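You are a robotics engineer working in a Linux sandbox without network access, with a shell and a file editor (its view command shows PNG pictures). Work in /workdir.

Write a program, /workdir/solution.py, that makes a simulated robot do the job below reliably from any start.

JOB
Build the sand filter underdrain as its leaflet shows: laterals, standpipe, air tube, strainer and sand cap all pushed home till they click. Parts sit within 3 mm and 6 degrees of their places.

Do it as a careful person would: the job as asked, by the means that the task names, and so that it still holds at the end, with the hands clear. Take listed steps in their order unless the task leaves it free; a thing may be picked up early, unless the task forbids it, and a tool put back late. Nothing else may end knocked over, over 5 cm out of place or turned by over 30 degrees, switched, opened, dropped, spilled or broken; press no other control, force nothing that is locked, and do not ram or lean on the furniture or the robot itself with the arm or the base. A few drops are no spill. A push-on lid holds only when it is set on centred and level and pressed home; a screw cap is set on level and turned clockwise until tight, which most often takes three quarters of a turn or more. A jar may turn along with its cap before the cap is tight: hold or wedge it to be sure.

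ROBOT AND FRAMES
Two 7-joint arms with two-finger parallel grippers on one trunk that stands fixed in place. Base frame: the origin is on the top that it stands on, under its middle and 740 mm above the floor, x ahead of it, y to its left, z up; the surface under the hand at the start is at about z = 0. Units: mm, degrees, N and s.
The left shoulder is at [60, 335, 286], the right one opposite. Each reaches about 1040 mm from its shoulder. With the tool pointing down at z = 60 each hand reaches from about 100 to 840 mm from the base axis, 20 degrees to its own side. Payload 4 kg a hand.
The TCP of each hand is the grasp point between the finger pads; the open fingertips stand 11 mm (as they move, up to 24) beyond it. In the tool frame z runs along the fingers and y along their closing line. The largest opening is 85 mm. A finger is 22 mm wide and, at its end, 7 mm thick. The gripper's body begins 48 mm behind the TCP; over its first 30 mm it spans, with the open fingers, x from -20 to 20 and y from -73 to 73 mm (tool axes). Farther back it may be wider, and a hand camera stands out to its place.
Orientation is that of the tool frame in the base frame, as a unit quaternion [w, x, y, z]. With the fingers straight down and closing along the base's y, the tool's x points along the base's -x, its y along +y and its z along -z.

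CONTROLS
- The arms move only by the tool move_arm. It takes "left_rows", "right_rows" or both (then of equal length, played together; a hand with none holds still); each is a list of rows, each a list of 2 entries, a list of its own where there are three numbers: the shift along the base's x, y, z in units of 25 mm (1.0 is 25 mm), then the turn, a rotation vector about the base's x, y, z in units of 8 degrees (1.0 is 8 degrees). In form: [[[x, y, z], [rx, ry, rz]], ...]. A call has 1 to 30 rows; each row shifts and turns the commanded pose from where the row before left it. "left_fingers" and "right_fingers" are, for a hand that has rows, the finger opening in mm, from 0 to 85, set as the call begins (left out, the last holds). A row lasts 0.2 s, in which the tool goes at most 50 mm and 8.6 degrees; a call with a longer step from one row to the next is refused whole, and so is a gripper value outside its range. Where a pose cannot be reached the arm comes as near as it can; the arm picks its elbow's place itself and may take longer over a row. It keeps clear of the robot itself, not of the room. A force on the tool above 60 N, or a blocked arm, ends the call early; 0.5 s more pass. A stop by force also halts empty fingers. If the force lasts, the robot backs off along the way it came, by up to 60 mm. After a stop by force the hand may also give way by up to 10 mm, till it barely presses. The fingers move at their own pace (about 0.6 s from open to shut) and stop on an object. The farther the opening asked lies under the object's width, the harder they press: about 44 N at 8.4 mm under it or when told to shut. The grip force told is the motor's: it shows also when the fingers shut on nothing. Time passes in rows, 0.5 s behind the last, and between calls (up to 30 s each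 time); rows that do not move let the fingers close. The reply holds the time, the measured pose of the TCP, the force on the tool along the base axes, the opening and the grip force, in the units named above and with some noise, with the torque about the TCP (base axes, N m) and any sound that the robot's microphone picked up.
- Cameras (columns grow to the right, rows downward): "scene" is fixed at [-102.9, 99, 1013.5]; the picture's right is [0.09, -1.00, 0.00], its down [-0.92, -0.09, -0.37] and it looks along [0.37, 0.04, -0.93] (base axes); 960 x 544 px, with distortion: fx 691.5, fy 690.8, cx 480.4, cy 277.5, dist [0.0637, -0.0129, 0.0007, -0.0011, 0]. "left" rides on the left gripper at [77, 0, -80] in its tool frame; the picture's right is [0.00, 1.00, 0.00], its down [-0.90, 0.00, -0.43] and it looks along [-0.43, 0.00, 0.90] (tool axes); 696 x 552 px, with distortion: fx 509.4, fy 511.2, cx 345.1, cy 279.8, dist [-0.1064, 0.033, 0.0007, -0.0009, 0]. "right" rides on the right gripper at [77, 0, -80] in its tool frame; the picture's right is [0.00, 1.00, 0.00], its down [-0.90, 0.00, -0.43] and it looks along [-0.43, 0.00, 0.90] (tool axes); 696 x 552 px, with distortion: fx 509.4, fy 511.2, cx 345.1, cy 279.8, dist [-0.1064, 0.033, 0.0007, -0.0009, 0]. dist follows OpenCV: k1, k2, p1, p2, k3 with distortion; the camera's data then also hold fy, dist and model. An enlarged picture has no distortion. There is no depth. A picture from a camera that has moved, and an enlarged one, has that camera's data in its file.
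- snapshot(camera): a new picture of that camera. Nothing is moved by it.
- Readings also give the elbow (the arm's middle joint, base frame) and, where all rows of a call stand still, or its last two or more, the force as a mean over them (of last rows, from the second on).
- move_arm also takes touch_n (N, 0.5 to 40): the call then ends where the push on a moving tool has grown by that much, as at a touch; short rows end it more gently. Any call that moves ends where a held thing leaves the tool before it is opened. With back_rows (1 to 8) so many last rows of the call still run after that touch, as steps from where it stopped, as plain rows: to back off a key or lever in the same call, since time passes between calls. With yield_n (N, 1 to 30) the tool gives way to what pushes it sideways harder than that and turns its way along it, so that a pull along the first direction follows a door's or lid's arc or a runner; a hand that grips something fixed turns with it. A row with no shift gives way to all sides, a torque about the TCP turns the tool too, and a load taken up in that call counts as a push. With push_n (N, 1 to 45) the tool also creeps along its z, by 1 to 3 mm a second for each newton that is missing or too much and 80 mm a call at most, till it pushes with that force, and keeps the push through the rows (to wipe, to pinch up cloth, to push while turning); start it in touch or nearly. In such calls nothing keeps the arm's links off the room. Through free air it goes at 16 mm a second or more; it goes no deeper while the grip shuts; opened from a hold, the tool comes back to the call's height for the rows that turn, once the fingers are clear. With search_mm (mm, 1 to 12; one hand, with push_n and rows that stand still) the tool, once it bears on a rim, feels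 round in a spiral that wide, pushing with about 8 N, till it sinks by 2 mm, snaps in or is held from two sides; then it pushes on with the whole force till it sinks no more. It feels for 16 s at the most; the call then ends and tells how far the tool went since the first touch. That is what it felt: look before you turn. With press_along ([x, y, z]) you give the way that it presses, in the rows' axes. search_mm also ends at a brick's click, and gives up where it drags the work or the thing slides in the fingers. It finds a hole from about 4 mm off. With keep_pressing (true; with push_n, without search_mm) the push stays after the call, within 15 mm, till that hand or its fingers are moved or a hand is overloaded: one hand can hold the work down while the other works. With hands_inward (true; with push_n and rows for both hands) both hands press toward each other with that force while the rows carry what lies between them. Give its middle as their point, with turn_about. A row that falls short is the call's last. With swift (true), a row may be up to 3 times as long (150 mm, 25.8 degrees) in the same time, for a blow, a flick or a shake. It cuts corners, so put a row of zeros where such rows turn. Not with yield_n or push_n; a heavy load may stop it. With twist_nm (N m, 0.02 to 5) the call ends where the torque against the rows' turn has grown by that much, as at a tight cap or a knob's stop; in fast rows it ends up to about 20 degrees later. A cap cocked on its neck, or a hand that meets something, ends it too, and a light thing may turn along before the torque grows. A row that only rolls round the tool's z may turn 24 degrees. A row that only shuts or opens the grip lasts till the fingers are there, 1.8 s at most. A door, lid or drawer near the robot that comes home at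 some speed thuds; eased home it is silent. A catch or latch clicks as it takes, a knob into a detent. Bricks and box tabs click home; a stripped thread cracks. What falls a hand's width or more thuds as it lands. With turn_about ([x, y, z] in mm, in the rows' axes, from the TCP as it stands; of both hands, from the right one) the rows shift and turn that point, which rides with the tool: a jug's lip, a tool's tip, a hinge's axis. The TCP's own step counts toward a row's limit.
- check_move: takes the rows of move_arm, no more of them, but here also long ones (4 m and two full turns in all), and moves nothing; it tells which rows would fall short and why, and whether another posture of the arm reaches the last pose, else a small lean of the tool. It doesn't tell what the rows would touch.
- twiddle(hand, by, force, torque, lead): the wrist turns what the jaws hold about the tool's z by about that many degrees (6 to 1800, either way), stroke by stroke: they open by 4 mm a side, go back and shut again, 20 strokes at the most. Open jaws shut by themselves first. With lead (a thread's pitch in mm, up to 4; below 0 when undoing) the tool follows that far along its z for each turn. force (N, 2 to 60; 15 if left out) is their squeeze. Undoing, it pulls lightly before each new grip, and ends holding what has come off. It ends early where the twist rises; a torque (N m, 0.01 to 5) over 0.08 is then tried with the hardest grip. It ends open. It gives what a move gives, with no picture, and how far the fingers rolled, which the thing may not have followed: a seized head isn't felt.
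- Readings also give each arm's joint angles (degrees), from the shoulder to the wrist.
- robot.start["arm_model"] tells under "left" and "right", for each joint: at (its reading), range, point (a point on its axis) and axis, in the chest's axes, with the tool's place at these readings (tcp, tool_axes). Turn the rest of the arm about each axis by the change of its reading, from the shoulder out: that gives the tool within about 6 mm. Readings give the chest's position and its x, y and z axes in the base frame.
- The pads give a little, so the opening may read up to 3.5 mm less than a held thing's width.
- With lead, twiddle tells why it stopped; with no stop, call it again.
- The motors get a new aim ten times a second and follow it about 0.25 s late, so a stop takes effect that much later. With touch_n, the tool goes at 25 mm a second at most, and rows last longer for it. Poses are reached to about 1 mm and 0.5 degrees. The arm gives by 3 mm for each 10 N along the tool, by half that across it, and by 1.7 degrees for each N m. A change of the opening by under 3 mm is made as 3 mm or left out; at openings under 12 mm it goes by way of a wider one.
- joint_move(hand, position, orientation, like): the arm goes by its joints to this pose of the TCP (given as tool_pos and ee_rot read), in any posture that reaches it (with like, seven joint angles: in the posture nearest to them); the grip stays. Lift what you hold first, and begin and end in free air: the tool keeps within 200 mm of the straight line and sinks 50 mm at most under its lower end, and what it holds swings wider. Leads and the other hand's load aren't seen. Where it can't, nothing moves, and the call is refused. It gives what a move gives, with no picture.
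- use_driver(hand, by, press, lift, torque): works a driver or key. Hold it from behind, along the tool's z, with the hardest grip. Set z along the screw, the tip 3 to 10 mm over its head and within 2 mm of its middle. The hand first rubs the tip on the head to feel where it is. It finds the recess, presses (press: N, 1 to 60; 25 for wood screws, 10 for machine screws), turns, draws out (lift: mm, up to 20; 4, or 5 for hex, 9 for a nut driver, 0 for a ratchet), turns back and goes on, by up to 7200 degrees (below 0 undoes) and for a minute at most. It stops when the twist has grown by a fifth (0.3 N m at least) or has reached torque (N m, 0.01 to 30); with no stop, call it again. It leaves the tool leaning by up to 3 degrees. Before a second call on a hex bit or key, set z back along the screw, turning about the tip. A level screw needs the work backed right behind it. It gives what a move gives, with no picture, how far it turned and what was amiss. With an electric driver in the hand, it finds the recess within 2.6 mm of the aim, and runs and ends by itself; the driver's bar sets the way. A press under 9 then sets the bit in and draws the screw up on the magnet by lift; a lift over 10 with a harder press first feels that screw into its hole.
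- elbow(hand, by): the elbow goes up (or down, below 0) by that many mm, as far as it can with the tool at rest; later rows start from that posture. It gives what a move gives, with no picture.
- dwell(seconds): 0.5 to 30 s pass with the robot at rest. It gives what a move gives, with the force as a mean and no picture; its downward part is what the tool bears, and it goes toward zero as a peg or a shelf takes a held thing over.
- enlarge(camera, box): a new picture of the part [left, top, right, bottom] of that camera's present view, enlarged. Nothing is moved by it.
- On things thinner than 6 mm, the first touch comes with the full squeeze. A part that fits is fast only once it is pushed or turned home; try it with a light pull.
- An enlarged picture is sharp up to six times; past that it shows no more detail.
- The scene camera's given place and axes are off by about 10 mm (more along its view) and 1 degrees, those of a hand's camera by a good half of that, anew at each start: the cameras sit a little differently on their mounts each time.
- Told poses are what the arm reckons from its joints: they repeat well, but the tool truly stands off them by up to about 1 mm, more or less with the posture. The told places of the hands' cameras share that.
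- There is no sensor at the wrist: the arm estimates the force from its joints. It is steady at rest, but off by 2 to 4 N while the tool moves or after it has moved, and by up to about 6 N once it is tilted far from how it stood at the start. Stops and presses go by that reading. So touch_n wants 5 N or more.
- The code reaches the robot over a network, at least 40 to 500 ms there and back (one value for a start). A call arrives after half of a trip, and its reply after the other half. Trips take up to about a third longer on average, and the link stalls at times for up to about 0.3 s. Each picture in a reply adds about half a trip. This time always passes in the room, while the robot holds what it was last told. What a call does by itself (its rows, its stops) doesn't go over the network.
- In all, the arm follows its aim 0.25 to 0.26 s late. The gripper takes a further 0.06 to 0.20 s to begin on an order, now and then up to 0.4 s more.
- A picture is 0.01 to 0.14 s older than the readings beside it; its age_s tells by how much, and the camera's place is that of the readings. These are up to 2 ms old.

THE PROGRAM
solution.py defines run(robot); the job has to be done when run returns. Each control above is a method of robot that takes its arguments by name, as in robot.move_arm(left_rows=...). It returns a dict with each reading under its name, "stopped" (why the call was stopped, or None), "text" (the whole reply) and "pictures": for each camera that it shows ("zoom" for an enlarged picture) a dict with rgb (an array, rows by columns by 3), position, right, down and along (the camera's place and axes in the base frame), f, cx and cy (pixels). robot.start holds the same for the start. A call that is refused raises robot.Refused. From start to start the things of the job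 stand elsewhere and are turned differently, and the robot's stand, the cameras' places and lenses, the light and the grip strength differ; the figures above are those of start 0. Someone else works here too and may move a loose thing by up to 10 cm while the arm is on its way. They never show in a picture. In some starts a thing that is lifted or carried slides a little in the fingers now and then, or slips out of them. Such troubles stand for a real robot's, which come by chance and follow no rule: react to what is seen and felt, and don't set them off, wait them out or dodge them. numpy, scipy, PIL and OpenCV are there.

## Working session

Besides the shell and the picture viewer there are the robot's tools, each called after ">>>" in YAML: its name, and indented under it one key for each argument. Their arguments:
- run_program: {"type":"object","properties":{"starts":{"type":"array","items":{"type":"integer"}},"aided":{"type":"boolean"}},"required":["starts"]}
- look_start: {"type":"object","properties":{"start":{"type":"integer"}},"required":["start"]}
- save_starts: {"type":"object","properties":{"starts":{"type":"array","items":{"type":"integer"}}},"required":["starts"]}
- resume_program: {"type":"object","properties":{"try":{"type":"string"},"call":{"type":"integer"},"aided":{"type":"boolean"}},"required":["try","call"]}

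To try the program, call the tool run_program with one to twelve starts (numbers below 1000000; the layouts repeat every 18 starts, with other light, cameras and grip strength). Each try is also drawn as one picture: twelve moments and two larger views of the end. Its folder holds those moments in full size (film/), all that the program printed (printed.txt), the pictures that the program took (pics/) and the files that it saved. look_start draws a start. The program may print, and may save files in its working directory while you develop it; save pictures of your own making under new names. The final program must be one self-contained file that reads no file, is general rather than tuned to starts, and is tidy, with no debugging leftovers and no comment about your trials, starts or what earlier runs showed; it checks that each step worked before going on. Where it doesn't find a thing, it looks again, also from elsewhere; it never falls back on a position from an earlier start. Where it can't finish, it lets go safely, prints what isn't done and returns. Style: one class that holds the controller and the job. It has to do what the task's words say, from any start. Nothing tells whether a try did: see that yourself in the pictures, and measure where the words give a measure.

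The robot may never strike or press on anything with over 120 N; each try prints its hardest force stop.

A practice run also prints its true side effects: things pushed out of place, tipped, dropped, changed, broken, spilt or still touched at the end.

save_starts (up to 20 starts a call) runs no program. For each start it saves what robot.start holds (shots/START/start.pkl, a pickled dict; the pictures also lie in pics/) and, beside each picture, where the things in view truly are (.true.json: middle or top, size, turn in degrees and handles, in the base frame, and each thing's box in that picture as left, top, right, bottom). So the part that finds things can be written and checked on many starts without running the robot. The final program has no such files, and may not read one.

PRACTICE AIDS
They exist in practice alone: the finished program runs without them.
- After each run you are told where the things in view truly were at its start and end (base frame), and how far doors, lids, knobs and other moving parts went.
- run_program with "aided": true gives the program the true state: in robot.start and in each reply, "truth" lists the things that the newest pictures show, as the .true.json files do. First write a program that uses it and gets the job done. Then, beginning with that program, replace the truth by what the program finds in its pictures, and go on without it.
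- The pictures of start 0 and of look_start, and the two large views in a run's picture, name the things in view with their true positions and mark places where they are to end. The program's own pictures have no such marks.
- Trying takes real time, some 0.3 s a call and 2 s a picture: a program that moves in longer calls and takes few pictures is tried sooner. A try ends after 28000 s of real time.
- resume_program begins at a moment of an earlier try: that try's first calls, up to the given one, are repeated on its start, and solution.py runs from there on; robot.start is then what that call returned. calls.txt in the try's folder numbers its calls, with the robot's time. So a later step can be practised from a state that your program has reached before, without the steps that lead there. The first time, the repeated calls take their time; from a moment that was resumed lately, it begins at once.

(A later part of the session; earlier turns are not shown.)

View /workdir/runs/034_start310/film.png

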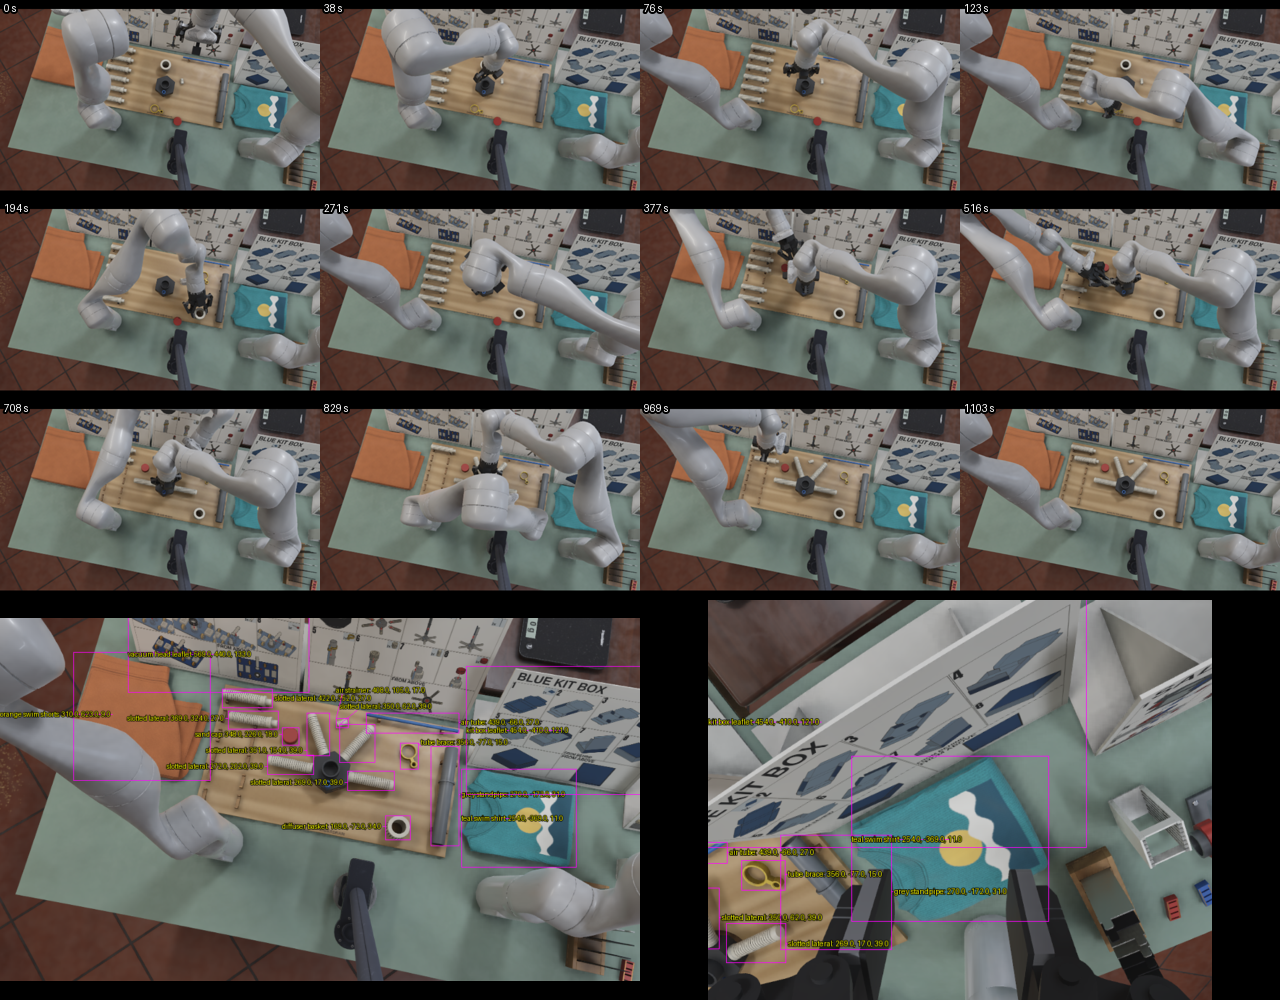

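```bash
cd /workdir; wc -l src/*; cat src/00_head* src/10_models* src/20_class*
```

```text
  109 src/00_head.py
  211 src/10_models.py
   21 src/20_class.py
  333 src/30_arm.py
  217 src/40_sight.py
  267 src/45_find.py
  200 src/50_plan.py
  364 src/60_job.py
 1722 total
"""Builds the sand filter underdrain in the order of its leaflet.

The parts are found with the hand cameras, by colour and by fitting their outlines to the
pictures. Grips and arm paths are chosen against a model of the table. Each part is measured
in the hand over its seat, slid in gently and then pushed till it clicks.
Lengths are in mm, angles in degrees, forces in N; a pose is a 4 x 4 matrix.
"""
from contextlib import suppress
from itertools import product
from types import SimpleNamespace as Record

import cv2
import numpy as np
from numpy.linalg import inv, norm
from scipy.ndimage import gaussian_filter1d
from scipy.optimize import least_squares
from scipy.sparse.csgraph import dijkstra
from scipy.spatial.distance import cdist
from scipy.spatial.transform import Rotation

X, Y, Z = np.eye(3)
OTHER = {"left": "right", "right": "left"}


def turn(axis, degrees):
    return Rotation.from_rotvec(np.multiply.outer(np.radians(degrees), axis)).as_matrix()


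def frame(position=(0, 0, 0), rotation=np.eye(3)):
    position, rotation = np.asarray(position, float), np.asarray(rotation, float)
    pose = np.zeros(np.broadcast_shapes(position.shape[:-1], rotation.shape[:-2]) + (4, 4))
    pose[..., :3, :3], pose[..., :3, 3], pose[..., 3, 3] = rotation, position, 1
    return pose


def spin(axis, degrees):
    return frame(rotation=turn(axis, degrees))


def moved(pose, points):
    return points @ pose[..., :3, :3].swapaxes(-1, -2) + pose[..., None, :3, 3]


def unit(vectors):
    return vectors / np.maximum(norm(vectors, axis=-1, keepdims=True), 1e-9)


def screw(step):
    """The pose for a step of three shifts and a rotation vector."""
    return frame(step[..., :3], Rotation.from_rotvec(step[..., 3:], degrees=True).as_matrix())


def between(start, goal):
    """The shift and the rotation vector from one pose to another."""
    twist = Rotation.from_matrix(goal[:3, :3] @ start[:3, :3].T)
    return np.r_[(goal - start)[:3, 3], twist.as_rotvec(degrees=True)]


def block(xs, ys, zs, pose=np.eye(4)):
    """A solid is its pose and (half sizes in x, y and z, corner radius, bore radius)."""
    spans = np.array([xs, ys, zs], float)
    return pose @ frame(spans.mean(1)), (*np.ptp(spans, axis=1) / 2, 0, 0)


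def barrel(radius, low, high, bore=0, pose=np.eye(4)):
    return pose @ frame((0, 0, (low + high) / 2)), (radius, radius, (high - low) / 2, radius, bore)


def distance(solids, points, limit):
    """Signed distance from each point to the nearest solid, up to a limit."""
    flat = points.reshape(-1, 3)
    best = np.broadcast_to(limit, points.shape[:-1]).astype(float).ravel()
    columns = flat.T.copy()
    for pose, (a, b, h, corner, bore) in solids:
        extent = np.abs(pose[:3, :3]) @ (a, b, h)
        near = np.flatnonzero(np.abs(columns[2] - pose[2, 3]) < extent[2] + best.clip(0))
        for k in (1, 0):
            near = near[np.abs(columns[k, near] - pose[k, 3]) < extent[k] + best[near].clip(0)]
        if len(near):
            x, y, z = np.abs((flat[near] - pose[:3, 3]) @ pose[:3, :3]).T
            u, v = x - a + corner, y - b + corner
            side = np.hypot(u.clip(0), v.clip(0)) + np.maximum(u, v).clip(None, 0) - corner
            if bore:
                side = np.maximum(side, bore - np.hypot(x, y))
            end = z - h
            gap = np.hypot(side.clip(0), end.clip(0)) + np.maximum(side, end).clip(None, 0)
            best[near] = np.minimum(best[near], gap)
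    return best.reshape(points.shape[:-1])


def finger_reach(width):
    """How far the fingertips stand beyond the TCP at this opening."""
    return min(24.0, np.sqrt(57.15 ** 2 - (width / 2 - 4.9) ** 2) - 32)


def hand_balls(width, play=0):
    """The gripper as rows of (x, y, z, radius), from that opening to one wider by play."""
    tip, y = finger_reach(width), (width + play) / 2
    finger = [(x, y + 3.5, tip - z, 4) for x in (-8, 0, 8) for z in (3.2, 11, 20, 30)]
    finger += [(x, y + 9, tip - z, 5) for x in (-4, 4) for z in (11, 22, 33)]
    finger += [(x, y + out, tip - 49, 11) for x in (-8, 8) for out in (5, 19)]
    finger += [(0, (y + 80) / 2, -58, 14), (0, 54, -80, 17)]
    finger += [(x, 11, -60, 13) for x in (-9, 9)] + [(0, 22, -84, 25)]
    body = [(0, 0, z, 46) for z in (-125, -160, -195)]
    body += [(-42, 0, -102, 28), (82, 0, -101, 25), (52, 0, -116, 22)]
    body += [(58, side, -155, 31) for side in (-26, 26)]
    return np.array(finger + [(x, -y, z, r) for x, y, z, r in finger] + body, float)


WRIST_TORQUE = 8800     # N mm that a wrist joint may be loaded with
UPPER_ARM_BALLS = 8
BATCH = 120             # paths that are examined at once
ARMS_APART = 15         # extra room between the two arms
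FREE_AIR = (25, 15)     # room kept on the way from one place to another: as a rule, and at least
# Road maps to try: how widely their postures scatter, and how many past strides they include.
ROAD_MAPS = [(15, 1), (35, 1), (15, 14), (70, 1), (10, 8), (25, 20), (50, 1)]
STRIDE = np.array([25, 25, 30, 30, 35, 30, 60])
REST = {"left": (380, 640, 400), "right": (440, -480, 400)}
FINGER_PLAY = (14, 7)   # how much wider than a part the fingers open: as a rule, and at least
HOVER = 8               # gap before a seat at which a part is lined up
HARDEST_PUSH, HOLDING_PUSH = 50, 38
JAM = 9                 # a push that a part does not need while it slides freely
GIVE = 0.3              # mm that the arm yields to a push of 1 N
OVERRUN = 5             # how far past home a push may go
CATCH_ZONE = 6          # this near home, what resists is the catch
NUDGES = [(0, 0), (1.8, 0), (-1.8, 0), (0, 0), (3.6, 0), (-3.6, 0), (0, 1.8), (0, -1.8)]
RIM_WIDTH = 28          # opening at which the fingertips stand on the hub's ring
TUBE_OFFSET = 36        # from the standpipe's axis to the air tube's
BOARD_TOP = 9
BOARD_HALF = np.array([165, 310])
FAINT_EDGE = 0.014      # relative change of brightness per step at an edge that barely shows
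AT_TUBE = frame((-TUBE_OFFSET, 0, 0))
BRANCHES = range(30, 390, 60)

MIDDLE = (310, 85, BOARD_TOP)    # about where work lies in front of the robot
SLANTS = np.array([(a, b) for a in (0, -10, 10, -20, 20) for b in (0, -10, 10, -20, 20)])
# Views of the table as (target, slant, distance), and of the hub as (heading, slant, offset).
VIEWPOINTS = [((270, 85, 0), (0, 0), 560), ((230, 260, 0), (0, 0), 520),
              ((230, -120, 0), (0, 0), 520), ((400, 85, 0), (0, 10), 480),
              ((120, 85, 0), (0, 20), 480), ((250, 480, 0), (0, 0), 520),
              ((250, -330, 0), (0, 0), 520)]
HUB_VIEWS = [(70, (-20, 0), (40, -30, 0)), (0, (0, 30), (0, 40, 0)), (-70, (20, 0), (-20, -40, 0))]
CELL = 2                # grid of the chart, on which colours are searched for
CHART = np.moveaxis(np.mgrid[-60:620:CELL, -420:620:CELL, 25:26], 0, -1)[:, :, 0].astype(float)
CORNERS = np.array([(x, y, z) for x in (-1, 1) for y in (-1, 1) for z in (-1, 1)])
WHITE = [(-0.2, -0.06), (0.09, 0.25), (-0.25, 2)]

# The table and the robot's own stand, in the base frame.
STAND = [
    block((-900, 1500), (-1500, 1500), (-200, 0)),
    barrel(52, 0, 55), barrel(28, 50, 120), block((-115, 80), (-30, 30), (92, 120)),
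    barrel(24, 0, 235, pose=frame((5, 0, 113), turn(Y, -12.4))),
    barrel(28, 0, 700, pose=frame((-45, 0, 340), turn(Y, -4.8))),
    block((-700, -70), (-5, 5), (0, 1000)),    # keeps the arms from going round behind the mast
    *[barrel(58, 0, 300, pose=frame((60, y, 0))) for y in (-332, 332)],
]

# What stands round the board, in its frame: leaflets behind it, clothes and a rack beside it.
SURROUNDINGS = [
    block((0, 500), (-320, 550), (0, 320), frame((175, 0, -BOARD_TOP), turn(Y, 30))),
    block((0, 500), (-720, -322), (0, 295), frame((73, 0, -BOARD_TOP), turn(Y, 30))),
    block((0, 500), (-1100, -705), (0, 295), frame((-15, 0, -BOARD_TOP), turn(Y, 32))),
    block((-200, 80), (-640, -335), (-BOARD_TOP, 14)),
    block((-200, 180), (325, 720), (-BOARD_TOP, 14)),
    block((-450, -60), (-900, -600), (-BOARD_TOP, 250)),
]


def upright(pose):
    """The nearest pose that stands level at the height of the board."""
    return frame((*pose[:2, 3], BOARD_TOP), turn(Z, np.degrees(np.arctan2(*pose[1::-1, 0]))))


def loop(corners):
    """The straight edges of a closed figure."""
    return list(zip(corners, np.roll(corners, -1, axis=0)))


def hub_lines():
    corners = turn(Z, np.arange(0, 360, 60)) @ (50.6 * X)
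    mouth = turn(X, np.arange(0, 360, 30)) @ (8.8 * Y) + (44, 0, 30)
    lines = loop(corners + 13 * Z) + loop(corners + 46.3 * Z)
    return lines + [edge for a in BRANCHES for edge in loop(mouth @ turn(Z, -a))]


def beside(leans, sinks, places, flip=0, penalty=0):
    """Grips from a part's side, as (penalty, pose of the fingertips); the first are the best.

    The hand leans back from the leading end. The pads' deepest corner lies at a place along
    the part, and sinks that far past its axis.
    """
    return [(penalty + 8 * i + 15 * j + 10 * k, frame((sink, 0, place), turn(Y, 90 + lean))
             @ frame(np.copysign(11, lean) * X, turn(Z, flip)))
            for i, lean in enumerate(leans) for j, sink in enumerate(sinks)
            for k, place in enumerate(places)]


def astride(middle, sinks, rolls=(0,), leans=range(0, 181, 15)):
    """Grips across a part's middle from any side; the fingertips sink that far past it."""
    return [(20 + 25 * i + abs(shift) + abs(roll) / 2, spin(Z, roll)
             @ frame(middle * Z, turn(Y, lean)) @ frame((shift, 0, sink), turn(Z, flip)))
            for i, sink in enumerate(sinks) for shift in (0, 7, -7) for roll in rolls
            for lean in leans for flip in (0, 180)]


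def behind(leans, low, rolls=(0,), flips=(0,), before=3):
    """Grips over a part's rear end; the pads' lowest corner is at that height, before the axis."""
    return [(8 * i + 5 * j + 10 * k, spin(Z, roll) @ frame((-11 if lean == 90 else -before, 0, low),
             turn(Y, 90 + lean)) @ frame(-11 * X, turn(Z, flip)))
            for i, lean in enumerate(leans) for j, roll in enumerate(rolls)
            for k, flip in enumerate(flips)]


def describe(length, radius, colour, solids, turned=(), lines=(), stripes=(), rests=(0,),
             yaws=(0,), twins=(0,), raised=0, width=0, grips=(), turning_grips=(), seats=(),
             depth=0, catch=CATCH_ZONE, clicks=True, grooves=0, pushes=None, push_width=0):
    """A kind of part. Its origin is at the end that goes on first; z points to its other end.

    colour: ranges of log red/green, log blue/green and log green, against the board's wood.
    turned: round bodies as (place along x, corners of the section as radius and height).
    lines: straight edges. stripes: (radius, height) of the edges of marks round it.
    grooves: the width of dark lines on it that are to be overlooked.
    rests: the tilts in which it can rest. yaws: the turns in which to look for it, standing.
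    twins: the turns in which it looks much the same.
    raised: how far above the table it may lie. width: what the fingers span.
    grips: those that it can be fitted with. turning_grips: others, to lay it over with.
    pushes: how the fingertips, open by push_width, can press on its rear end.
    seats: its places in the hub's frame. depth: how far it slides from first touch to home.
    catch: this near home, what stops it in the fingers is the end of its seat and not a jam.
    """
    pushes = pushes or behind((90,), length)
    thin = radius < 6
    return Record(**locals(), members=None)


KINDS = {
    "board": describe(
        0, 350, [(-0.07, 0.12), (-0.16, 0.08), (-0.8, 2)], yaws=range(-30, 31, 3),
        raised=BOARD_TOP,
        lines=loop(np.array([(165, 310, 0), (-165, 310, 0), (-165, -310, 0), (165, -310, 0)])),
        solids=[block((-165, 165), (-310, 310), (-BOARD_TOP, 0)),
                barrel(47, 0, 10, 43, frame((-20, 0, 0))),
                *[block((-146, 150), (y - 4.5, y + 4.5), (0, 18)) for y in (207.5, 292)],
                *[block((x - 5, x + 5), (-307, -257), (0, 18)) for x in (-102, 62)],
                *[block((140, 158), (y - 4, y + 4), (0, 18)) for y in (-255, -97)]]),
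    "hub": describe(
        70, 51, [(-0.25, -0.07), (0.15, 0.4), (-2, -0.48)], yaws=range(-30, 30, 6),
        twins=range(0, 360, 60), lines=hub_lines(),
        turned=[(0, [(21.5, 46.3), (21.5, 70), (17.9, 70), (16.4, 68.5), (16.4, 46.3)]),
                (-TUBE_OFFSET, [(8, 46.3), (8, 62.2), (5.5, 62.2), (4.2, 60.9), (4.2, 46.3)])],
        solids=[*[block((-25.3, 25.3), (-43.8, 43.8), (13, 46.3), spin(Z, a))
                  for a in (0, 60, 120)],
                barrel(42, 0, 20), barrel(21.5, 40, 70, 16.4), barrel(8, 40, 62.2, 4.2, AT_TUBE)]),
    "lateral": describe(
        124, 14, WHITE, rests=[90], twins=[0, 180], raised=4, grooves=1,
        turned=[(0, [(0, 0), (6.7, 0), (8, 1.3), (8, 14), (14, 14), (14, 20), (12.5, 20),
                     (12.5, 120), (9.5, 124), (0, 124)])],
        solids=[barrel(8, 0, 124), barrel(14, 14, 20), barrel(12.5, 14, 121)],
        width=25, grips=(beside((45, 35, 55, 25), (14, 9), (60,))
                         + beside((12, 0, -15), (14, 9), (60,), penalty=110)),
        turning_grips=astride(68, (9, 4)),
        pushes=behind((45, 55, 35, 22, 10), 124, flips=(0, 180), before=0),
        seats=[spin(Z, a) @ frame((30, 0, 30), turn(Y, 90)) for a in BRANCHES],
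        depth=14, catch=3.5),
    "standpipe": describe(
        240, 19.5, [(-0.24, -0.07), (0.19, 0.38), (-0.7, 0.15)],
        rests=[90], twins=[0, 180], raised=2.5,
        turned=[(0, [(13.5, 0), (14.8, 0), (16, 1.25), (16, 150), (19.5, 150), (19.5, 154),
                     (16, 154), (16, 238.75), (14.8, 240), (13.5, 240)])],
        solids=[barrel(16, 0, 240, 13.5), barrel(19.5, 150, 154)],
        width=32, grips=beside((45, 35, 25), (16, 11), (90,)),
        turning_grips=astride(120, (11, 5)),
        push_width=22, seats=[frame(46 * Z)], depth=24),
    "air tube": describe(
        232, 5, [(-2, -0.28), (0.42, 2), (-1, 1)], rests=[90], raised=13,
        turned=[(0, [(0, 0), (3, 0), (4, 1), (4, 231), (3, 232), (0, 232)])],
        solids=[barrel(4, 0, 232)],
        width=8, grips=beside((45, 35, 55, 25, 10), (9, 3), (90,)),
        turning_grips=astride(116, (3, 0)),
        seats=[AT_TUBE @ frame(46 * Z)], depth=16),
    "brace": describe(
        12, 20.5, [(-0.18, 0.2), (-2, -0.28), (-1.5, 1)], yaws=range(0, 360, 10),
        turned=[(0, [(17.75, 0), (20.5, 0), (20.5, 12), (17.75, 12), (16.55, 10.8), (16.55, 1.2)]),
                (-TUBE_OFFSET, [(6.1, 0), (8.5, 0), (8.5, 12), (6.1, 12), (4.6, 10.5),
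                                (4.6, 1.5)])],
        solids=[barrel(20.5, 0, 12, 16.55), barrel(8.5, 0, 12, 4.6, AT_TUBE),
                block((-30, -18), (-4, 4), (1, 11))],
        width=41, grips=behind((50,), 2, (180, 160, 200, 140, 220, 40, -40), (180, 0)),
        turning_grips=astride(6, (4, 2), (0, 22, -22, 44, -44), range(135, 226, 15)),
        seats=[frame(200 * Z)], depth=86, catch=2.5, clicks=False),
    "basket": describe(
        50, 26.5, WHITE, rests=[0, 90, 180], twins=range(0, 360, 45),
        turned=[(0, [(18, 0), (21, 0), (21, 6), (26.5, 16), (26.5, 48.2), (25.5, 50), (16.65, 50),
                     (16.65, 1.4)])],
        solids=[barrel(21, 0, 50, 16.65), barrel(26.5, 13, 50, 16.65)],
        width=53, grips=behind((90, 70), 26) + beside((50, 40, 60), (16,), (35,)),
        turning_grips=astride(32, (14, 8, 3)),
        seats=[frame(212 * Z)], depth=74, catch=2.5, clicks=False),
    "strainer": describe(
        26, 8, WHITE, rests=[90, 0, 180], twins=[0, 180],
        stripes=[(8, z + edge) for z in (12.5, 15.5, 18.5, 21.5) for edge in (-0.25, 0.25)],
        turned=[(0, [(4.2, 12), (4.2, 1.2), (5.6, 0), (8, 0), (8, 24.5), (6.4, 26), (0, 26),
                     (0, 12)])],
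        solids=[barrel(8, 0, 26, 4.2), barrel(8, 12, 26)],
        width=16, grips=beside((45, 55, 35), (6,), (17,)) + behind((90,), 12),
        turning_grips=astride(13, (6, 3)),
        seats=[AT_TUBE @ frame(267 * Z)], depth=11),
    "cap": describe(
        18, 20, [(0.24, 2), (0.04, 2), (-2, 1)], rests=[0, 90, 180], twins=[0, 180],
        turned=[(0, [(16.3, 14), (16.3, 1.3), (17.6, 0), (20, 0), (20, 16.5), (18.5, 18), (0, 18),
                     (0, 14)])],
        solids=[barrel(20, 0, 18, 16.3), barrel(20, 14, 18)],
        width=40, grips=behind((90, 70), 3) + beside((55,), (10,), (11,)),
        turning_grips=astride(9, (7, 4, 2)),
        seats=[frame(271 * Z)], depth=15),
}

Trouble = RuntimeError


class Builder:
    """The controller and the job."""

    def __init__(self, robot):
        self.robot, self.now = robot, robot.start
        self.random = np.random.default_rng(0)
        self.clicked = False
        self.arms = {}
        for hand in OTHER:
            self.read_arm(hand)
        self.room = STAND + [block((80, 900), (-900, 900), (0, 200))]
        self.things = [
            Record(kind=kind, pose=None, last=None, grip=None, seat=None, home=False,
                   presses=0, parkings=0)
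            for kind in ("board", "hub", *["lateral"] * 6, "standpipe", "air tube", "brace",
                         "basket", "strainer", "cap")]
        self.board, self.hub, *self.parts = self.things
        self.hub.seat = np.eye(4)
        self.hand, self.play = "right", FINGER_PLAY[0]
        self.setbacks, self.shunned, self.chosen = 0, [], None
```

```bash
cd /workdir; cat src/60_job*
```

```text
    # ------------------------------------------------------------------ handling parts

    def force(self, hand):
        return np.array(self.now[hand + "_force"], float)

    def check_load(self, hand):
        thing = self.arms[hand].load
        if self.now[hand + "_width"] < KINDS[thing.kind].width - 4.5:
            self.set_fingers(hand, KINDS[thing.kind].width + self.play)
            self.arms[hand].load, thing.grip, thing.last = None, None, self.tool(hand) @ thing.grip
            raise Trouble(f"the {thing.kind} is not in the fingers")

    def ease_to(self, hand, goal):
        """Goes to a pose among the things, ready to stop at a touch, and settles on it."""
        stopped = self.slide(hand, goal, pace=5, touch_n=10)
        if stopped:
            raise Trouble(f"the {hand} hand was {stopped}")
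        self.command("dwell", seconds=0.5)
        if norm(between(self.tool(hand), goal)) > 0.4:
            self.slide(hand, goal)

    def take_turn(self, way, width):
        """Clears the other arm away and brings a hand to where a way begins."""
        self.hand = way.hand
        self.rest(OTHER[way.hand])
        self.set_fingers(way.hand, width)
        self.travel(way.hand, way.posture)

    def grasp(self, thing, way):
        """Looks at a part from close by, grips it and lifts it."""
        hand, shape = way.hand, KINDS[thing.kind]
        self.take_turn(way, shape.width + self.play)
        view = self.close_up(self.snapshot(hand), thing.kind, thing.pose, 14)
        fit = self.settle(view, thing, [way.pose], 0.7)
        if not fit or fit.share < 0.5:
            thing.pose = None
            raise Trouble(f"the {thing.kind} is not where it was")
        self.put(thing, fit.pose)
        self.slide(hand, fit.pose @ way.grip @ frame(-35 * Z))
        self.ease_to(hand, fit.pose @ way.grip)
        self.set_fingers(hand, shape.width - 10)
        self.arms[hand].load, thing.grip, thing.pose = thing, inv(self.tool(hand)) @ fit.pose, None
        self.check_load(hand)
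        if self.now[hand + "_width"] > shape.width + 2:
            self.let_go(hand)
            raise Trouble(f"the {thing.kind} sits askew in the fingers")
        if self.in_socket(hand):
            self.ease_to(hand, frame(20 * fit.pose[:3, 2] * (1, 1, 0)) @ self.tool(hand))
        self.slide(hand, frame(50 * Z) @ self.tool(hand), pace=10)
        self.check_load(hand)

    def in_socket(self, hand):
        """Whether the tip of a lateral in the hand is inside the hub."""
        thing = self.arms[hand].load
        tip = (self.tool(hand) @ thing.grip)[None, :3, 3]
        gap = distance(self.solids_of("hub", self.hub.pose), tip, 5)[0]
        return thing.kind == "lateral" and gap < 3

    def let_go(self, hand):
        """Opens the fingers and draws them back."""
        thing = self.arms[hand].load
        self.set_fingers(hand, KINDS[thing.kind].width + self.play)
        self.put(thing, self.tool(hand) @ thing.grip)
        self.arms[hand].load = thing.grip = None
        self.slide(hand, self.tool(hand) @ frame(-40 * Z), pace=8)

    def measure_grip(self, hand, view):
        """Finds how the part sits in the fingers now: turned between the pads, or slid as well.

        A picture hardly tells how far off a thin part is, so that is taken to slide only endwise.
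        """
        self.check_load(hand)
        thing, tool = self.arms[hand].load, self.tool(hand)
        shape, place = KINDS[thing.kind], inv(thing.grip)[2, 3]
        lean = np.degrees(np.arctan2(thing.grip[0, 2], thing.grip[2, 2]))
        pads = tool @ frame(moved(thing.grip, place * Z[None])[0], turn(Y, lean))
        focus = (0, place + 15) if shape.length > 60 else None
        guesses = [(0, (1.5, 0.7, 1.5, 0.5, 3, 0.5)), (0, (5, 1, 5, 1.5, 7, 1.5))]
        if shape.thin:
            focus, guesses = (0, 15), [(s, (0.1, 0.7, 2, 0.3, 0.1, 0.3)) for s in (0, -5, 5, -10)]
        fits = [self.fit(view, shape, tool @ thing.grip @ frame(slid * Z), spread, pads, (), focus)
                for slid, spread in guesses]
        shares = [fit.share - 0.05 * (k > 0) if fit else 0 for k, fit in enumerate(fits)]
        if max(shares) < 0.45:
            raise Trouble(f"the {thing.kind} is not to be made out in the fingers")
        thing.grip = inv(tool) @ fits[np.argmax(shares)].pose

    def measure_seat(self, kind, view):
        """Finds where the hub, or the top of the pipe and the tube, stand before this camera."""
        high = KINDS[kind].seats[0][2, 3] > 100
        shape = self.assembly(["standpipe", "air tube"] if high else ["hub"])
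        solids, load = self.neighbours(self.board), self.arms[view.hand].load
        if load:
            solids += self.solids_of(kind, self.tool(view.hand) @ load.grip)
        for scale in (1, 3):
            spread = np.multiply((1.5, 1.5, 1, 0.2, 0.2, 1), scale)
            fit = self.fit(view, shape, self.hub.pose, spread, solids=solids,
                           focus=(220, 300) if high else None)
            if fit and fit.share > 0.5:
                return self.put(self.hub, fit.pose)

    def line_up(self, hand, seat, nudge=(0, 0)):
        """Lines the held part up just short of its seat; gives the tool's pose at home."""
        thing, home = self.arms[hand].load, self.hub.pose @ seat
        if thing.kind != "brace":
            across = unit(np.cross((self.tool(hand) @ thing.grip)[:3, 1], home[:3, 2]))
            home[:3, :2] = np.c_[across, np.cross(home[:3, 2], across)]
        home = home @ frame((*nudge, 0))
        self.ease_to(hand, home @ frame((KINDS[thing.kind].depth + HOVER) * Z) @ inv(thing.grip))
        return home @ inv(thing.grip)

    def drive(self, hand, home, axis, depth, limit):
        """Goes along an axis to the tool's pose at home, in short steps, pushing up to a limit.

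        The held part's tip is kept on the axis till it is in its seat. The arm yields askew to
        a push, so each step then undoes that drift. A level push is firm only while the other
        hand holds the hub. Ends with the arm relaxed, and tells how far short of home it has
        stayed and how hard it has pushed.
        """
        start, unloaded, load = self.tool(hand), self.force(hand), self.arms[hand].load
        tip = load.grip[:, 3] if load else (0, 0, 0, 1)
        catch = KINDS[load.kind].catch if load else CATCH_ZONE
        limit = min(limit, self.strength(hand, self.joints(hand)[None], axis[None])[0])
        ordered, line, self.clicked = np.zeros(6), home, False
        for _ in range(40):
            pose, push = self.tool(hand), (self.force(hand) - unloaded) @ axis
            short = (pose - home)[:3, 3] @ axis
            backed = axis[2] > 0.5 or self.force(OTHER[hand])[2] > HOLDING_PUSH / 2
            allowed = limit if backed and short < catch else JAM
            if self.clicked or push > allowed or short < -OVERRUN:
                break
            if push < 5 and short < depth - 2:
                line = pose
            step = between(pose, line) if push > 5 else np.r_[(line - pose)[:3] @ tip, 0, 0, 0]
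            pace = 8 if 14 < short < depth - 16 else 1.5 if push > limit - 8 else 2.5
            step[:3] -= axis * (step[:3] @ axis + pace)
            ordered += step
            if self.rows(hand, [step / 2] * 2):
                return short, push
        self.rows(hand, [(between(start, self.tool(hand)) - ordered) / 4] * 4)
        return short, push

    def hold_hub(self, hand, hold):
        """Presses the hub down with the fingertips, and the board with it.

        The arm yields askew, which would take them off the ring; each step undoes that.
        """
        self.set_fingers(hand, RIM_WIDTH)
        self.travel(hand, hold.posture)
        self.ease_to(hand, frame(3 * Z) @ hold.tool)
        unloaded, hold.ordered = self.force(hand), np.zeros(6)
        for _ in range(20):
            force, step = self.force(hand) - unloaded, between(self.tool(hand), hold.tool)
            if force[2] > HOLDING_PUSH - 2 or step[2] > OVERRUN:
                break
            step[:2] += GIVE / 2 * force[:2]
            step[2] = -min(2, GIVE * (HOLDING_PUSH - force[2]))
            hold.ordered = np.zeros(6) if self.rows(hand, [step / 2] * 2) else hold.ordered + step

    def release_hub(self, hand, hold):
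        self.rows(hand, [-hold.ordered / 4] * 4)
        self.withdraw(hand)

    def withdraw(self, hand):
        self.slide(hand, frame(50 * Z) @ self.tool(hand), pace=8)

    def insert(self, hand, seat):
        """Slides the held part into its seat; after a miss it looks again and tries beside it."""
        thing = self.arms[hand].load
        shape = KINDS[thing.kind]
        for nudge in [None] + NUDGES:
            view = self.snapshot(hand)
            self.measure_grip(hand, view)
            self.measure_seat(thing.kind, view)
            home, axis = self.line_up(hand, seat, nudge or (0, 0)), (self.hub.pose @ seat)[:3, 2]
            if not nudge:
                continue
            limit = HARDEST_PUSH if shape.clicks else JAM
            short, _ = self.drive(hand, home, axis, shape.depth, limit)
            if self.clicked:
                return
            self.check_load(hand)
            if short < shape.catch and not shape.thin:
                return
            self.slide(hand, frame((shape.depth + HOVER - short) * axis) @ self.tool(hand), pace=5)
            late = shape.depth - 1.5 - short    # where it met the rim tells how far off the tip is
            if shape.thin and 2.5 < abs(late) < 8:
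                ray = (thing.grip - self.arms[hand].mount)[:3, 3]
                thing.grip = frame(ray * late / (ray @ thing.grip[:3, 2])) @ thing.grip
        raise Trouble(f"the {thing.kind} does not go in")

    def fit_part(self, thing):
        """Takes a part to its seat and pushes it in as far as the grip allows."""
        shape, backed = KINDS[thing.kind], thing.kind == "lateral"
        goals, way = self.fitting_poses(thing), self.way_to_fit(thing)
        if not way:
            return self.park(self.culprit(thing) if thing.parkings or not len(goals) else thing)
        hand = way.hand
        self.grasp(thing, way)
        way = self.choose([self.givings(hand, thing, goals, way.grip[None], True)], backed)
        if not way:
            raise Trouble(f"the {thing.kind} cannot be brought to its seat")
        self.travel(hand, way.posture)
        if way.hold:
            self.hold_hub(OTHER[hand], way.hold)
        seat = min(self.free_seats(thing.kind),
                   key=lambda seat: norm((self.hub.pose @ seat - way.pose)[:3, 3]))
        self.insert(hand, seat)
        self.let_go(hand)
        thing.seat, thing.pose = seat, self.hub.pose @ seat
        thing.home = self.clicked or not shape.clicks
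        if way.hold:
            self.release_hub(OTHER[hand], way.hold)

    def press(self, thing):
        """Pushes a part that is in its seat with the fingertips till it clicks."""
        backed = thing.kind == "lateral"
        way = self.choose([self.pushings(hand, thing) for hand in OTHER], backed)
        if not way or backed and not way.hold:
            raise Trouble(f"the {thing.kind} cannot be reached to press it home")
        hand, contact = way.hand, inv(self.hub.pose) @ way.pose @ way.grip
        self.take_turn(way, KINDS[thing.kind].push_width)
        if way.hold:
            self.hold_hub(OTHER[hand], way.hold)
        self.measure_seat(thing.kind, self.snapshot(hand))
        home, axis = self.hub.pose @ contact, thing.pose[:3, 2]
        behind_it = frame((CATCH_ZONE + HOVER) * axis) @ home
        self.ease_to(hand, behind_it)
        short, push = self.drive(hand, home, axis, 0, HARDEST_PUSH)
        self.slide(hand, behind_it, pace=5)
        thing.home, thing.presses = self.clicked, thing.presses + 1
        self.withdraw(hand)
        if way.hold:
            self.release_hub(OTHER[hand], way.hold)
        if not thing.home and (push < JAM or short > CATCH_ZONE):
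            thing.seat, thing.pose, thing.presses = None, None, 0
            raise Trouble(f"the {thing.kind} is not in its seat")

    def park(self, thing):
        """Moves a part to a better place on the board, or else a neighbour that is in its way."""
        def away(other):
            solids = self.solids_of(thing.kind, thing.pose)
            return self.clearance(other.kind, other.pose[None], solids, 99)[0]

        near = [other for other in sorted(self.loose(thing), key=away) if away(other) < 70]
        movable = [part for part in [thing] + near[:2] if part.parkings < 6]
        for part, self.play in product(movable, FINGER_PLAY):
            goals, penalties = self.parking_poses(part)
            starts = self.same_poses(part.kind, part.pose)
            way = self.choose([self.carries(hand, part, starts, goals, False, penalties)
                               for hand in OTHER])
            if way:
                self.grasp(part, way)
                self.put_down(way.hand, goals, penalties)
                part.parkings += 1
                return
        raise Trouble(f"the {thing.kind} cannot be reached")

    def put_down(self, hand, goals, penalties):
        thing = self.arms[hand].load
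        for above in (0, 2, 6, 15):    # the fingertips may stand out under the part
            ways = self.givings(hand, thing, frame(above * Z) @ goals, inv(thing.grip)[None], False)
            ways.cost += penalties[ways.goal]
            way = self.choose([ways])
            if way:
                break
        else:
            raise Trouble(f"there is no place to put the {thing.kind} down")
        self.travel(hand, way.posture)
        with suppress(Trouble):
            self.measure_grip(hand, self.snapshot(hand))
        if not self.arms[hand].load:
            return
        goal = frame(-above * Z) @ way.pose @ inv(thing.grip)
        if not self.slide(hand, frame(6 * Z) @ goal, pace=5, touch_n=8):
            self.slide(hand, frame(0.5 * Z) @ goal, pace=2, touch_n=6)
        self.check_load(hand)
        self.let_go(hand)

    # ------------------------------------------------------------------ the job

    def pending(self):
        """The parts that are not home, but for those that no pressing has made click."""
        return [thing for thing in self.parts if not thing.home and thing.presses < 3]

    def next_move(self):
        """Does the next thing that the leaflet asks for, or that has to come before it."""
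        self.look_over(self.hand)
        self.play = FINGER_PLAY[0]
        kind = self.pending()[0].kind
        due = [thing for thing in self.pending() if thing.kind == kind]
        for thing in due:
            if thing.seat is not None:
                return self.press(thing)
        for thing in self.pending() if kind == "lateral" else ():
            if (thing.pose is not None and KINDS[thing.kind].length <= 50
                    and self.clearance(thing.kind, thing.pose[None], self.star(), 30)[0] < 18):
                return self.park(thing)
        found = [thing for thing in due if thing.pose is not None]
        if not found:
            return self.search_seats(self.hand, due[0])
        self.fit_part(min(found, key=lambda thing: (
            self.clearance(kind, thing.pose[None], self.star(), 10)[0] > 5, thing.pose[0, 3])))

    def recover(self):
        """Draws the hands back from the things, and lays down what they still hold."""
        for hand, arm in self.arms.items():
            self.command("dwell", seconds=0.5)
            if arm.load:
                with suppress(Trouble):
                    self.check_load(hand)
            if arm.load and self.in_socket(hand):
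                self.let_go(hand)
            gaps = self.gaps(hand, self.joints(hand)[None], self.carried_balls(hand), self.solids())
            if gaps.min() < 20:
                back = Z if arm.load else unit(0.3 * Z - self.tool(hand)[:3, 2])
                self.slide(hand, frame(40 * back) @ self.tool(hand), pace=8)
        for hand, arm in self.arms.items():
            if arm.load:
                goals, penalties = self.parking_poses(arm.load)
                former = self.same_poses(arm.load.kind, arm.load.last)
                former = former[self.clearance(arm.load.kind, former, self.star(), 5) > 0]
                self.rest(OTHER[hand])
                self.put_down(hand, np.r_[goals, former], np.r_[penalties, np.zeros(len(former))])

    def unload(self):
        """The last resort: lowers what a hand holds till it touches something, and lets go."""
        for hand, arm in self.arms.items():
            if arm.load:
                tool = self.tool(hand)
                self.slide(hand, frame(-tool[2, 3] * Z) @ tool, pace=5, touch_n=6)
                self.let_go(hand)

    def attempt(self, step, *arguments):
        """Does a step, or after a setback gets ready for another; tells whether it was done."""
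        actions = [lambda: step(*arguments), self.recover, self.recover, self.recover, self.unload]
        for action in actions:
            self.chosen = None
            try:
                action()
                return action is actions[0]
            except (Trouble, ValueError, self.robot.Refused) as trouble:
                print("Setback:", trouble)
                self.shunned += filter(None, [self.chosen])
        return False

    def build(self):
        if all(any(self.attempt(self.get_bearings, hand) for _ in range(3)) for hand in OTHER):
            for _ in range(60):
                if not self.pending() or self.setbacks == 6:
                    break
                if self.attempt(self.next_move):
                    self.setbacks, self.shunned = 0, []
                else:
                    self.setbacks += 1
        for hand in OTHER:
            self.attempt(self.rest, hand)
        undone = [thing.kind for thing in self.parts if not thing.home]
        print("Not home: " + ", ".join(undone) if undone else "The underdrain is built.")


def run(robot):
    Builder(robot).build()
```

```bash
cd /workdir; cat src/50_plan*
```

```text
    # ------------------------------------------------------------------ choosing grips

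    @staticmethod
    def same_poses(kind, pose):
        """The poses of a part that cannot be told from this one."""
        if kind == "brace":
            return pose[None]
        downward = np.degrees(np.arctan2(-pose[2, 1], -pose[2, 0]))
        return pose @ spin(Z, downward + np.arange(0, 360, 15))

    @staticmethod
    def tool_poses(grips, width):
        """The penalties of these grips, and the tool's poses in the part's frame."""
        penalties, tips = map(np.array, zip(*grips))
        return penalties, tips @ frame(-finger_reach(width) * Z)

    def reaches(self, hand, thing, poses, grips, path, balls=None):
        """All ways to have a hand at one of the poses with one of the grips, with their costs.

        path gives, for the tool's poses there and the part's, the poses to be passed.
        """
        pose, grip = (v.ravel() for v in np.indices((len(poses), len(grips))))
        tools = poses[pose] @ grips[grip]
        keep = (np.abs(tools[:, 2, 1]) < 0.75) & (tools[:, 2, 2] < 0.1)
        pose, grip, tools = pose[keep], grip[keep], tools[keep]
        balls = hand_balls(KINDS[thing.kind].width, self.play) if balls is None else balls
        paths, solids = np.stack(path(tools, poses[pose]), 1), self.solids(thing)
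        other, found = self.rest_posture(OTHER[hand]), []
        for first in range(0, len(paths) + 1, BATCH):
            batch = paths[first:first + BATCH]
            index, track, cost = self.stations(hand, batch, balls, solids, other)
            found.append((first + index, track, cost))
        index, track, cost = map(np.concatenate, zip(*found))
        cost += 60 * np.abs(tools[index, 2, 1])
        return Record(hand=hand, goal=pose[index], pose=poses[pose[index]], choice=grip[index],
                      grip=grips[grip[index]], track=track, cost=cost)

    def takings(self, hand, thing, poses, grips):
        def path(tools, _):
            return [tools @ frame(-70 * Z), tools @ frame(-30 * Z), tools, frame(50 * Z) @ tools]

        return self.reaches(hand, thing, poses, grips, path)

    def givings(self, hand, thing, poses, grips, fitting):
        def path(tools, poses):
            way = (KINDS[thing.kind].depth + HOVER) * poses[:, :3, 2] if fitting else HOVER * Z
            return [frame(way + 40 * Z) @ tools, frame(way) @ tools, tools, tools @ frame(-40 * Z)]

        ways = self.reaches(hand, thing, poses, grips, path)
        if fitting and KINDS[thing.kind].clicks:
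            ways.cost += 4 * self.weakness(ways)
        return ways

    def pushings(self, hand, thing):
        """The ways to press the fingertips on the rear end of a part in its seat."""
        def path(tools, poses):
            behind_it = frame((CATCH_ZONE + HOVER) * poses[:, :3, 2]) @ tools
            return [frame(40 * Z) @ behind_it, behind_it, tools]

        shape = KINDS[thing.kind]
        penalties, grips = self.tool_poses(shape.pushes, shape.push_width)
        ways = self.reaches(hand, thing, self.same_poses(thing.kind, thing.pose), grips, path,
                            hand_balls(shape.push_width))
        ways.cost += penalties[ways.choice] + 20 * self.weakness(ways)
        return ways

    def weakness(self, ways):
        """By how much the wrist falls short of the hardest push in each of these ways."""
        if not len(ways.cost):
            return 0
        strength = self.strength(ways.hand, ways.track[:, 2], ways.pose[:, :3, 2])
        return (HARDEST_PUSH - strength).clip(0)

    def carries(self, hand, thing, starts, goals, fitting, penalties=0):
        """The ways to pick a thing up at any of the starts, costed up to the best of the goals."""
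        shape = KINDS[thing.kind]
        grip_penalties, grips = self.tool_poses(
            [*shape.grips, *(() if fitting else shape.turning_grips)], shape.width)
        take = self.takings(hand, thing, starts, grips)
        take.cost += grip_penalties[take.choice]
        onward, tried = np.full(len(take.cost), np.inf), []
        for choice in dict.fromkeys(take.choice[np.argsort(take.cost)]):
            alike = any(np.allclose(grips[choice, :3, :3], grips[k, :3, :3]) for k in tried)
            if alike and not fitting or len(tried) == 20:
                continue
            tried.append(choice)
            give = self.givings(hand, thing, goals, grips[choice][None], fitting)
            give.cost += np.broadcast_to(penalties, len(goals))[give.goal]
            effort = self.effort(take.track[take.choice == choice, -1], give.track[:, 0])
            onward[take.choice == choice] = (effort + give.cost).min(1, initial=np.inf)
        take.cost += onward
        return take

    def choose(self, options, backed=False):
        """The cheapest of all these ways from where the arms are, or None.

        backed: the other hand is to hold the hub meanwhile, if it can.
        Ways like those that have gone wrong time after time are avoided.
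        """
        choices = []
        for ways in options:
            cost = ways.cost + 0.5 * self.effort(self.joints(ways.hand), ways.track[:, 0])[0]
            for hand, posture in self.shunned if self.setbacks > 1 else ():
                if hand == ways.hand:
                    cost += 200 * np.exp(-self.effort(posture, ways.track[:, 0])[0] / 20)
            for k in np.argsort(cost)[:8]:
                hold = self.holding(OTHER[ways.hand], ways.track[k, 2]) if backed else None
                choices.append(Record(
                    hand=ways.hand, pose=ways.pose[k], grip=ways.grip[k], posture=ways.track[k, 0],
                    hold=hold, cost=cost[k] + 200 * (backed and not hold)))
                if hold or not backed:
                    break
        best = min((c for c in choices if c.cost < np.inf), key=lambda c: c.cost, default=None)
        if best:
            self.chosen = best.hand, best.posture
        return best

    def holding(self, hand, other):
        """How a hand can press on the hub's ring, beside the other arm in that posture."""
        rotations = np.array([turn(Z, yaw) @ turn(Y, 180 + lean)
                              for yaw in range(0, 360, 20) for lean in (0, 15, -15, 28, -28)])
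        low_edge = np.outer(np.sign(rotations[:, 2, 0].round(3)), 10 * X)
        tools = (frame(self.hub.pose[:3, 3] + KINDS["hub"].length * Z, rotations)
                 @ frame(low_edge - finger_reach(RIM_WIDTH) * Z))
        paths = np.stack([frame(45 * Z) @ tools, frame(4 * Z) @ tools], 1)
        index, track, cost = self.stations(hand, paths, hand_balls(RIM_WIDTH), self.solids(), other)
        if not len(index):
            return None
        cost += self.effort(self.joints(hand), track[:, 0])[0] + 80 * np.abs(rotations[index, 2, 0])
        return Record(posture=track[np.argmin(cost), 0], tool=tools[index[np.argmin(cost)]])

    def clearance(self, kind, poses, solids, limit):
        """The free space round a part in each of the poses."""
        balls = self.part_balls(kind, np.eye(4))
        centres, radii = moved(poses, balls[:, :3]), balls[:, 3]
        return (distance(solids, centres, radii + limit) - radii).min(1)

    def star(self):
        """The space that the laterals need."""
        return [block((0, 180), (-14, 14), (-60, 70), self.hub.pose @ spin(Z, a)) for a in BRANCHES]

    def free_seats(self, kind):
        taken = [thing.seat for thing in self.fitted([kind])]
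        return [seat for seat in KINDS[kind].seats if not any(seat is other for other in taken)]

    def loose(self, without):
        return [thing for thing in self.parts
                if thing is not without and thing.seat is None and thing.pose is not None]

    def fitting_poses(self, thing):
        """The poses of a part in all those of its seats that nothing loose is in the way of."""
        shape, poses = KINDS[thing.kind], [np.zeros((0, 4, 4))]
        loose = [solid for other in self.loose(thing)
                 for solid in self.solids_of(other.kind, other.pose)]
        for seat in self.free_seats(thing.kind):
            way = self.hub.pose @ seat @ frame(np.outer([0, shape.depth + HOVER], Z))
            if self.clearance(thing.kind, way, loose, 5).min() > 1:
                poses.append(self.same_poses(thing.kind, way[0]))
        return np.concatenate(poses)

    def way_to_fit(self, thing):
        starts, goals = self.same_poses(thing.kind, thing.pose), self.fitting_poses(thing)
        return self.choose([self.carries(hand, thing, starts, goals, True) for hand in OTHER])

    def culprit(self, thing):
        """A loose part that keeps this one from being fitted, or else this one itself.

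        The loose parts are thought away one after another, till there is a way.
        """
        for other in self.loose(thing)[-1:]:
            pose, other.pose = other.pose, None
            found = other if self.way_to_fit(thing) else self.culprit(thing)
            other.pose = pose
            return found
        return thing

    def parking_poses(self, thing):
        """Free places on the board from which a part can be fitted later, with their costs."""
        shape = KINDS[thing.kind]
        spots = moved(self.board.pose, np.mgrid[-120:121:20, -270:271:20, :1].reshape(3, -1).T)
        obstacles = self.star() + self.room[1:] + self.neighbours(thing)[1:]    # no table or board
        poses, room = [], []
        for tilt in shape.rests[:2]:
            rest = self.resting(thing.kind, tilt)
            grid = frame(spots[:, None], turn(Z, np.arange(0, 360, 30))) @ rest
            gaps = self.clearance(thing.kind, grid.reshape(-1, 4, 4), obstacles, 45)
            gaps = gaps.reshape(len(spots), -1)
            for _ in range(5):
                best = np.argmax(gaps.mean(1) + gaps.max(1) - 0.03 * norm(spots - MIDDLE, axis=1))
                poses += list(grid[best, gaps[best] > 10])
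                room += list(gaps[best, gaps[best] > 10])
                gaps[norm(spots - spots[best], axis=1) < 70] = -100
        poses, cost = np.reshape(poses, (-1, 4, 4)), np.full(len(poses), 400.0)
        seats = np.concatenate([self.same_poses(thing.kind, self.hub.pose @ seat)
                                for seat in self.free_seats(thing.kind)])
        for hand in OTHER:
            ways = self.carries(hand, thing, poses, seats, True)
            np.minimum.at(cost, ways.goal, ways.cost)
        return poses, cost - 3 * np.array(room)
```

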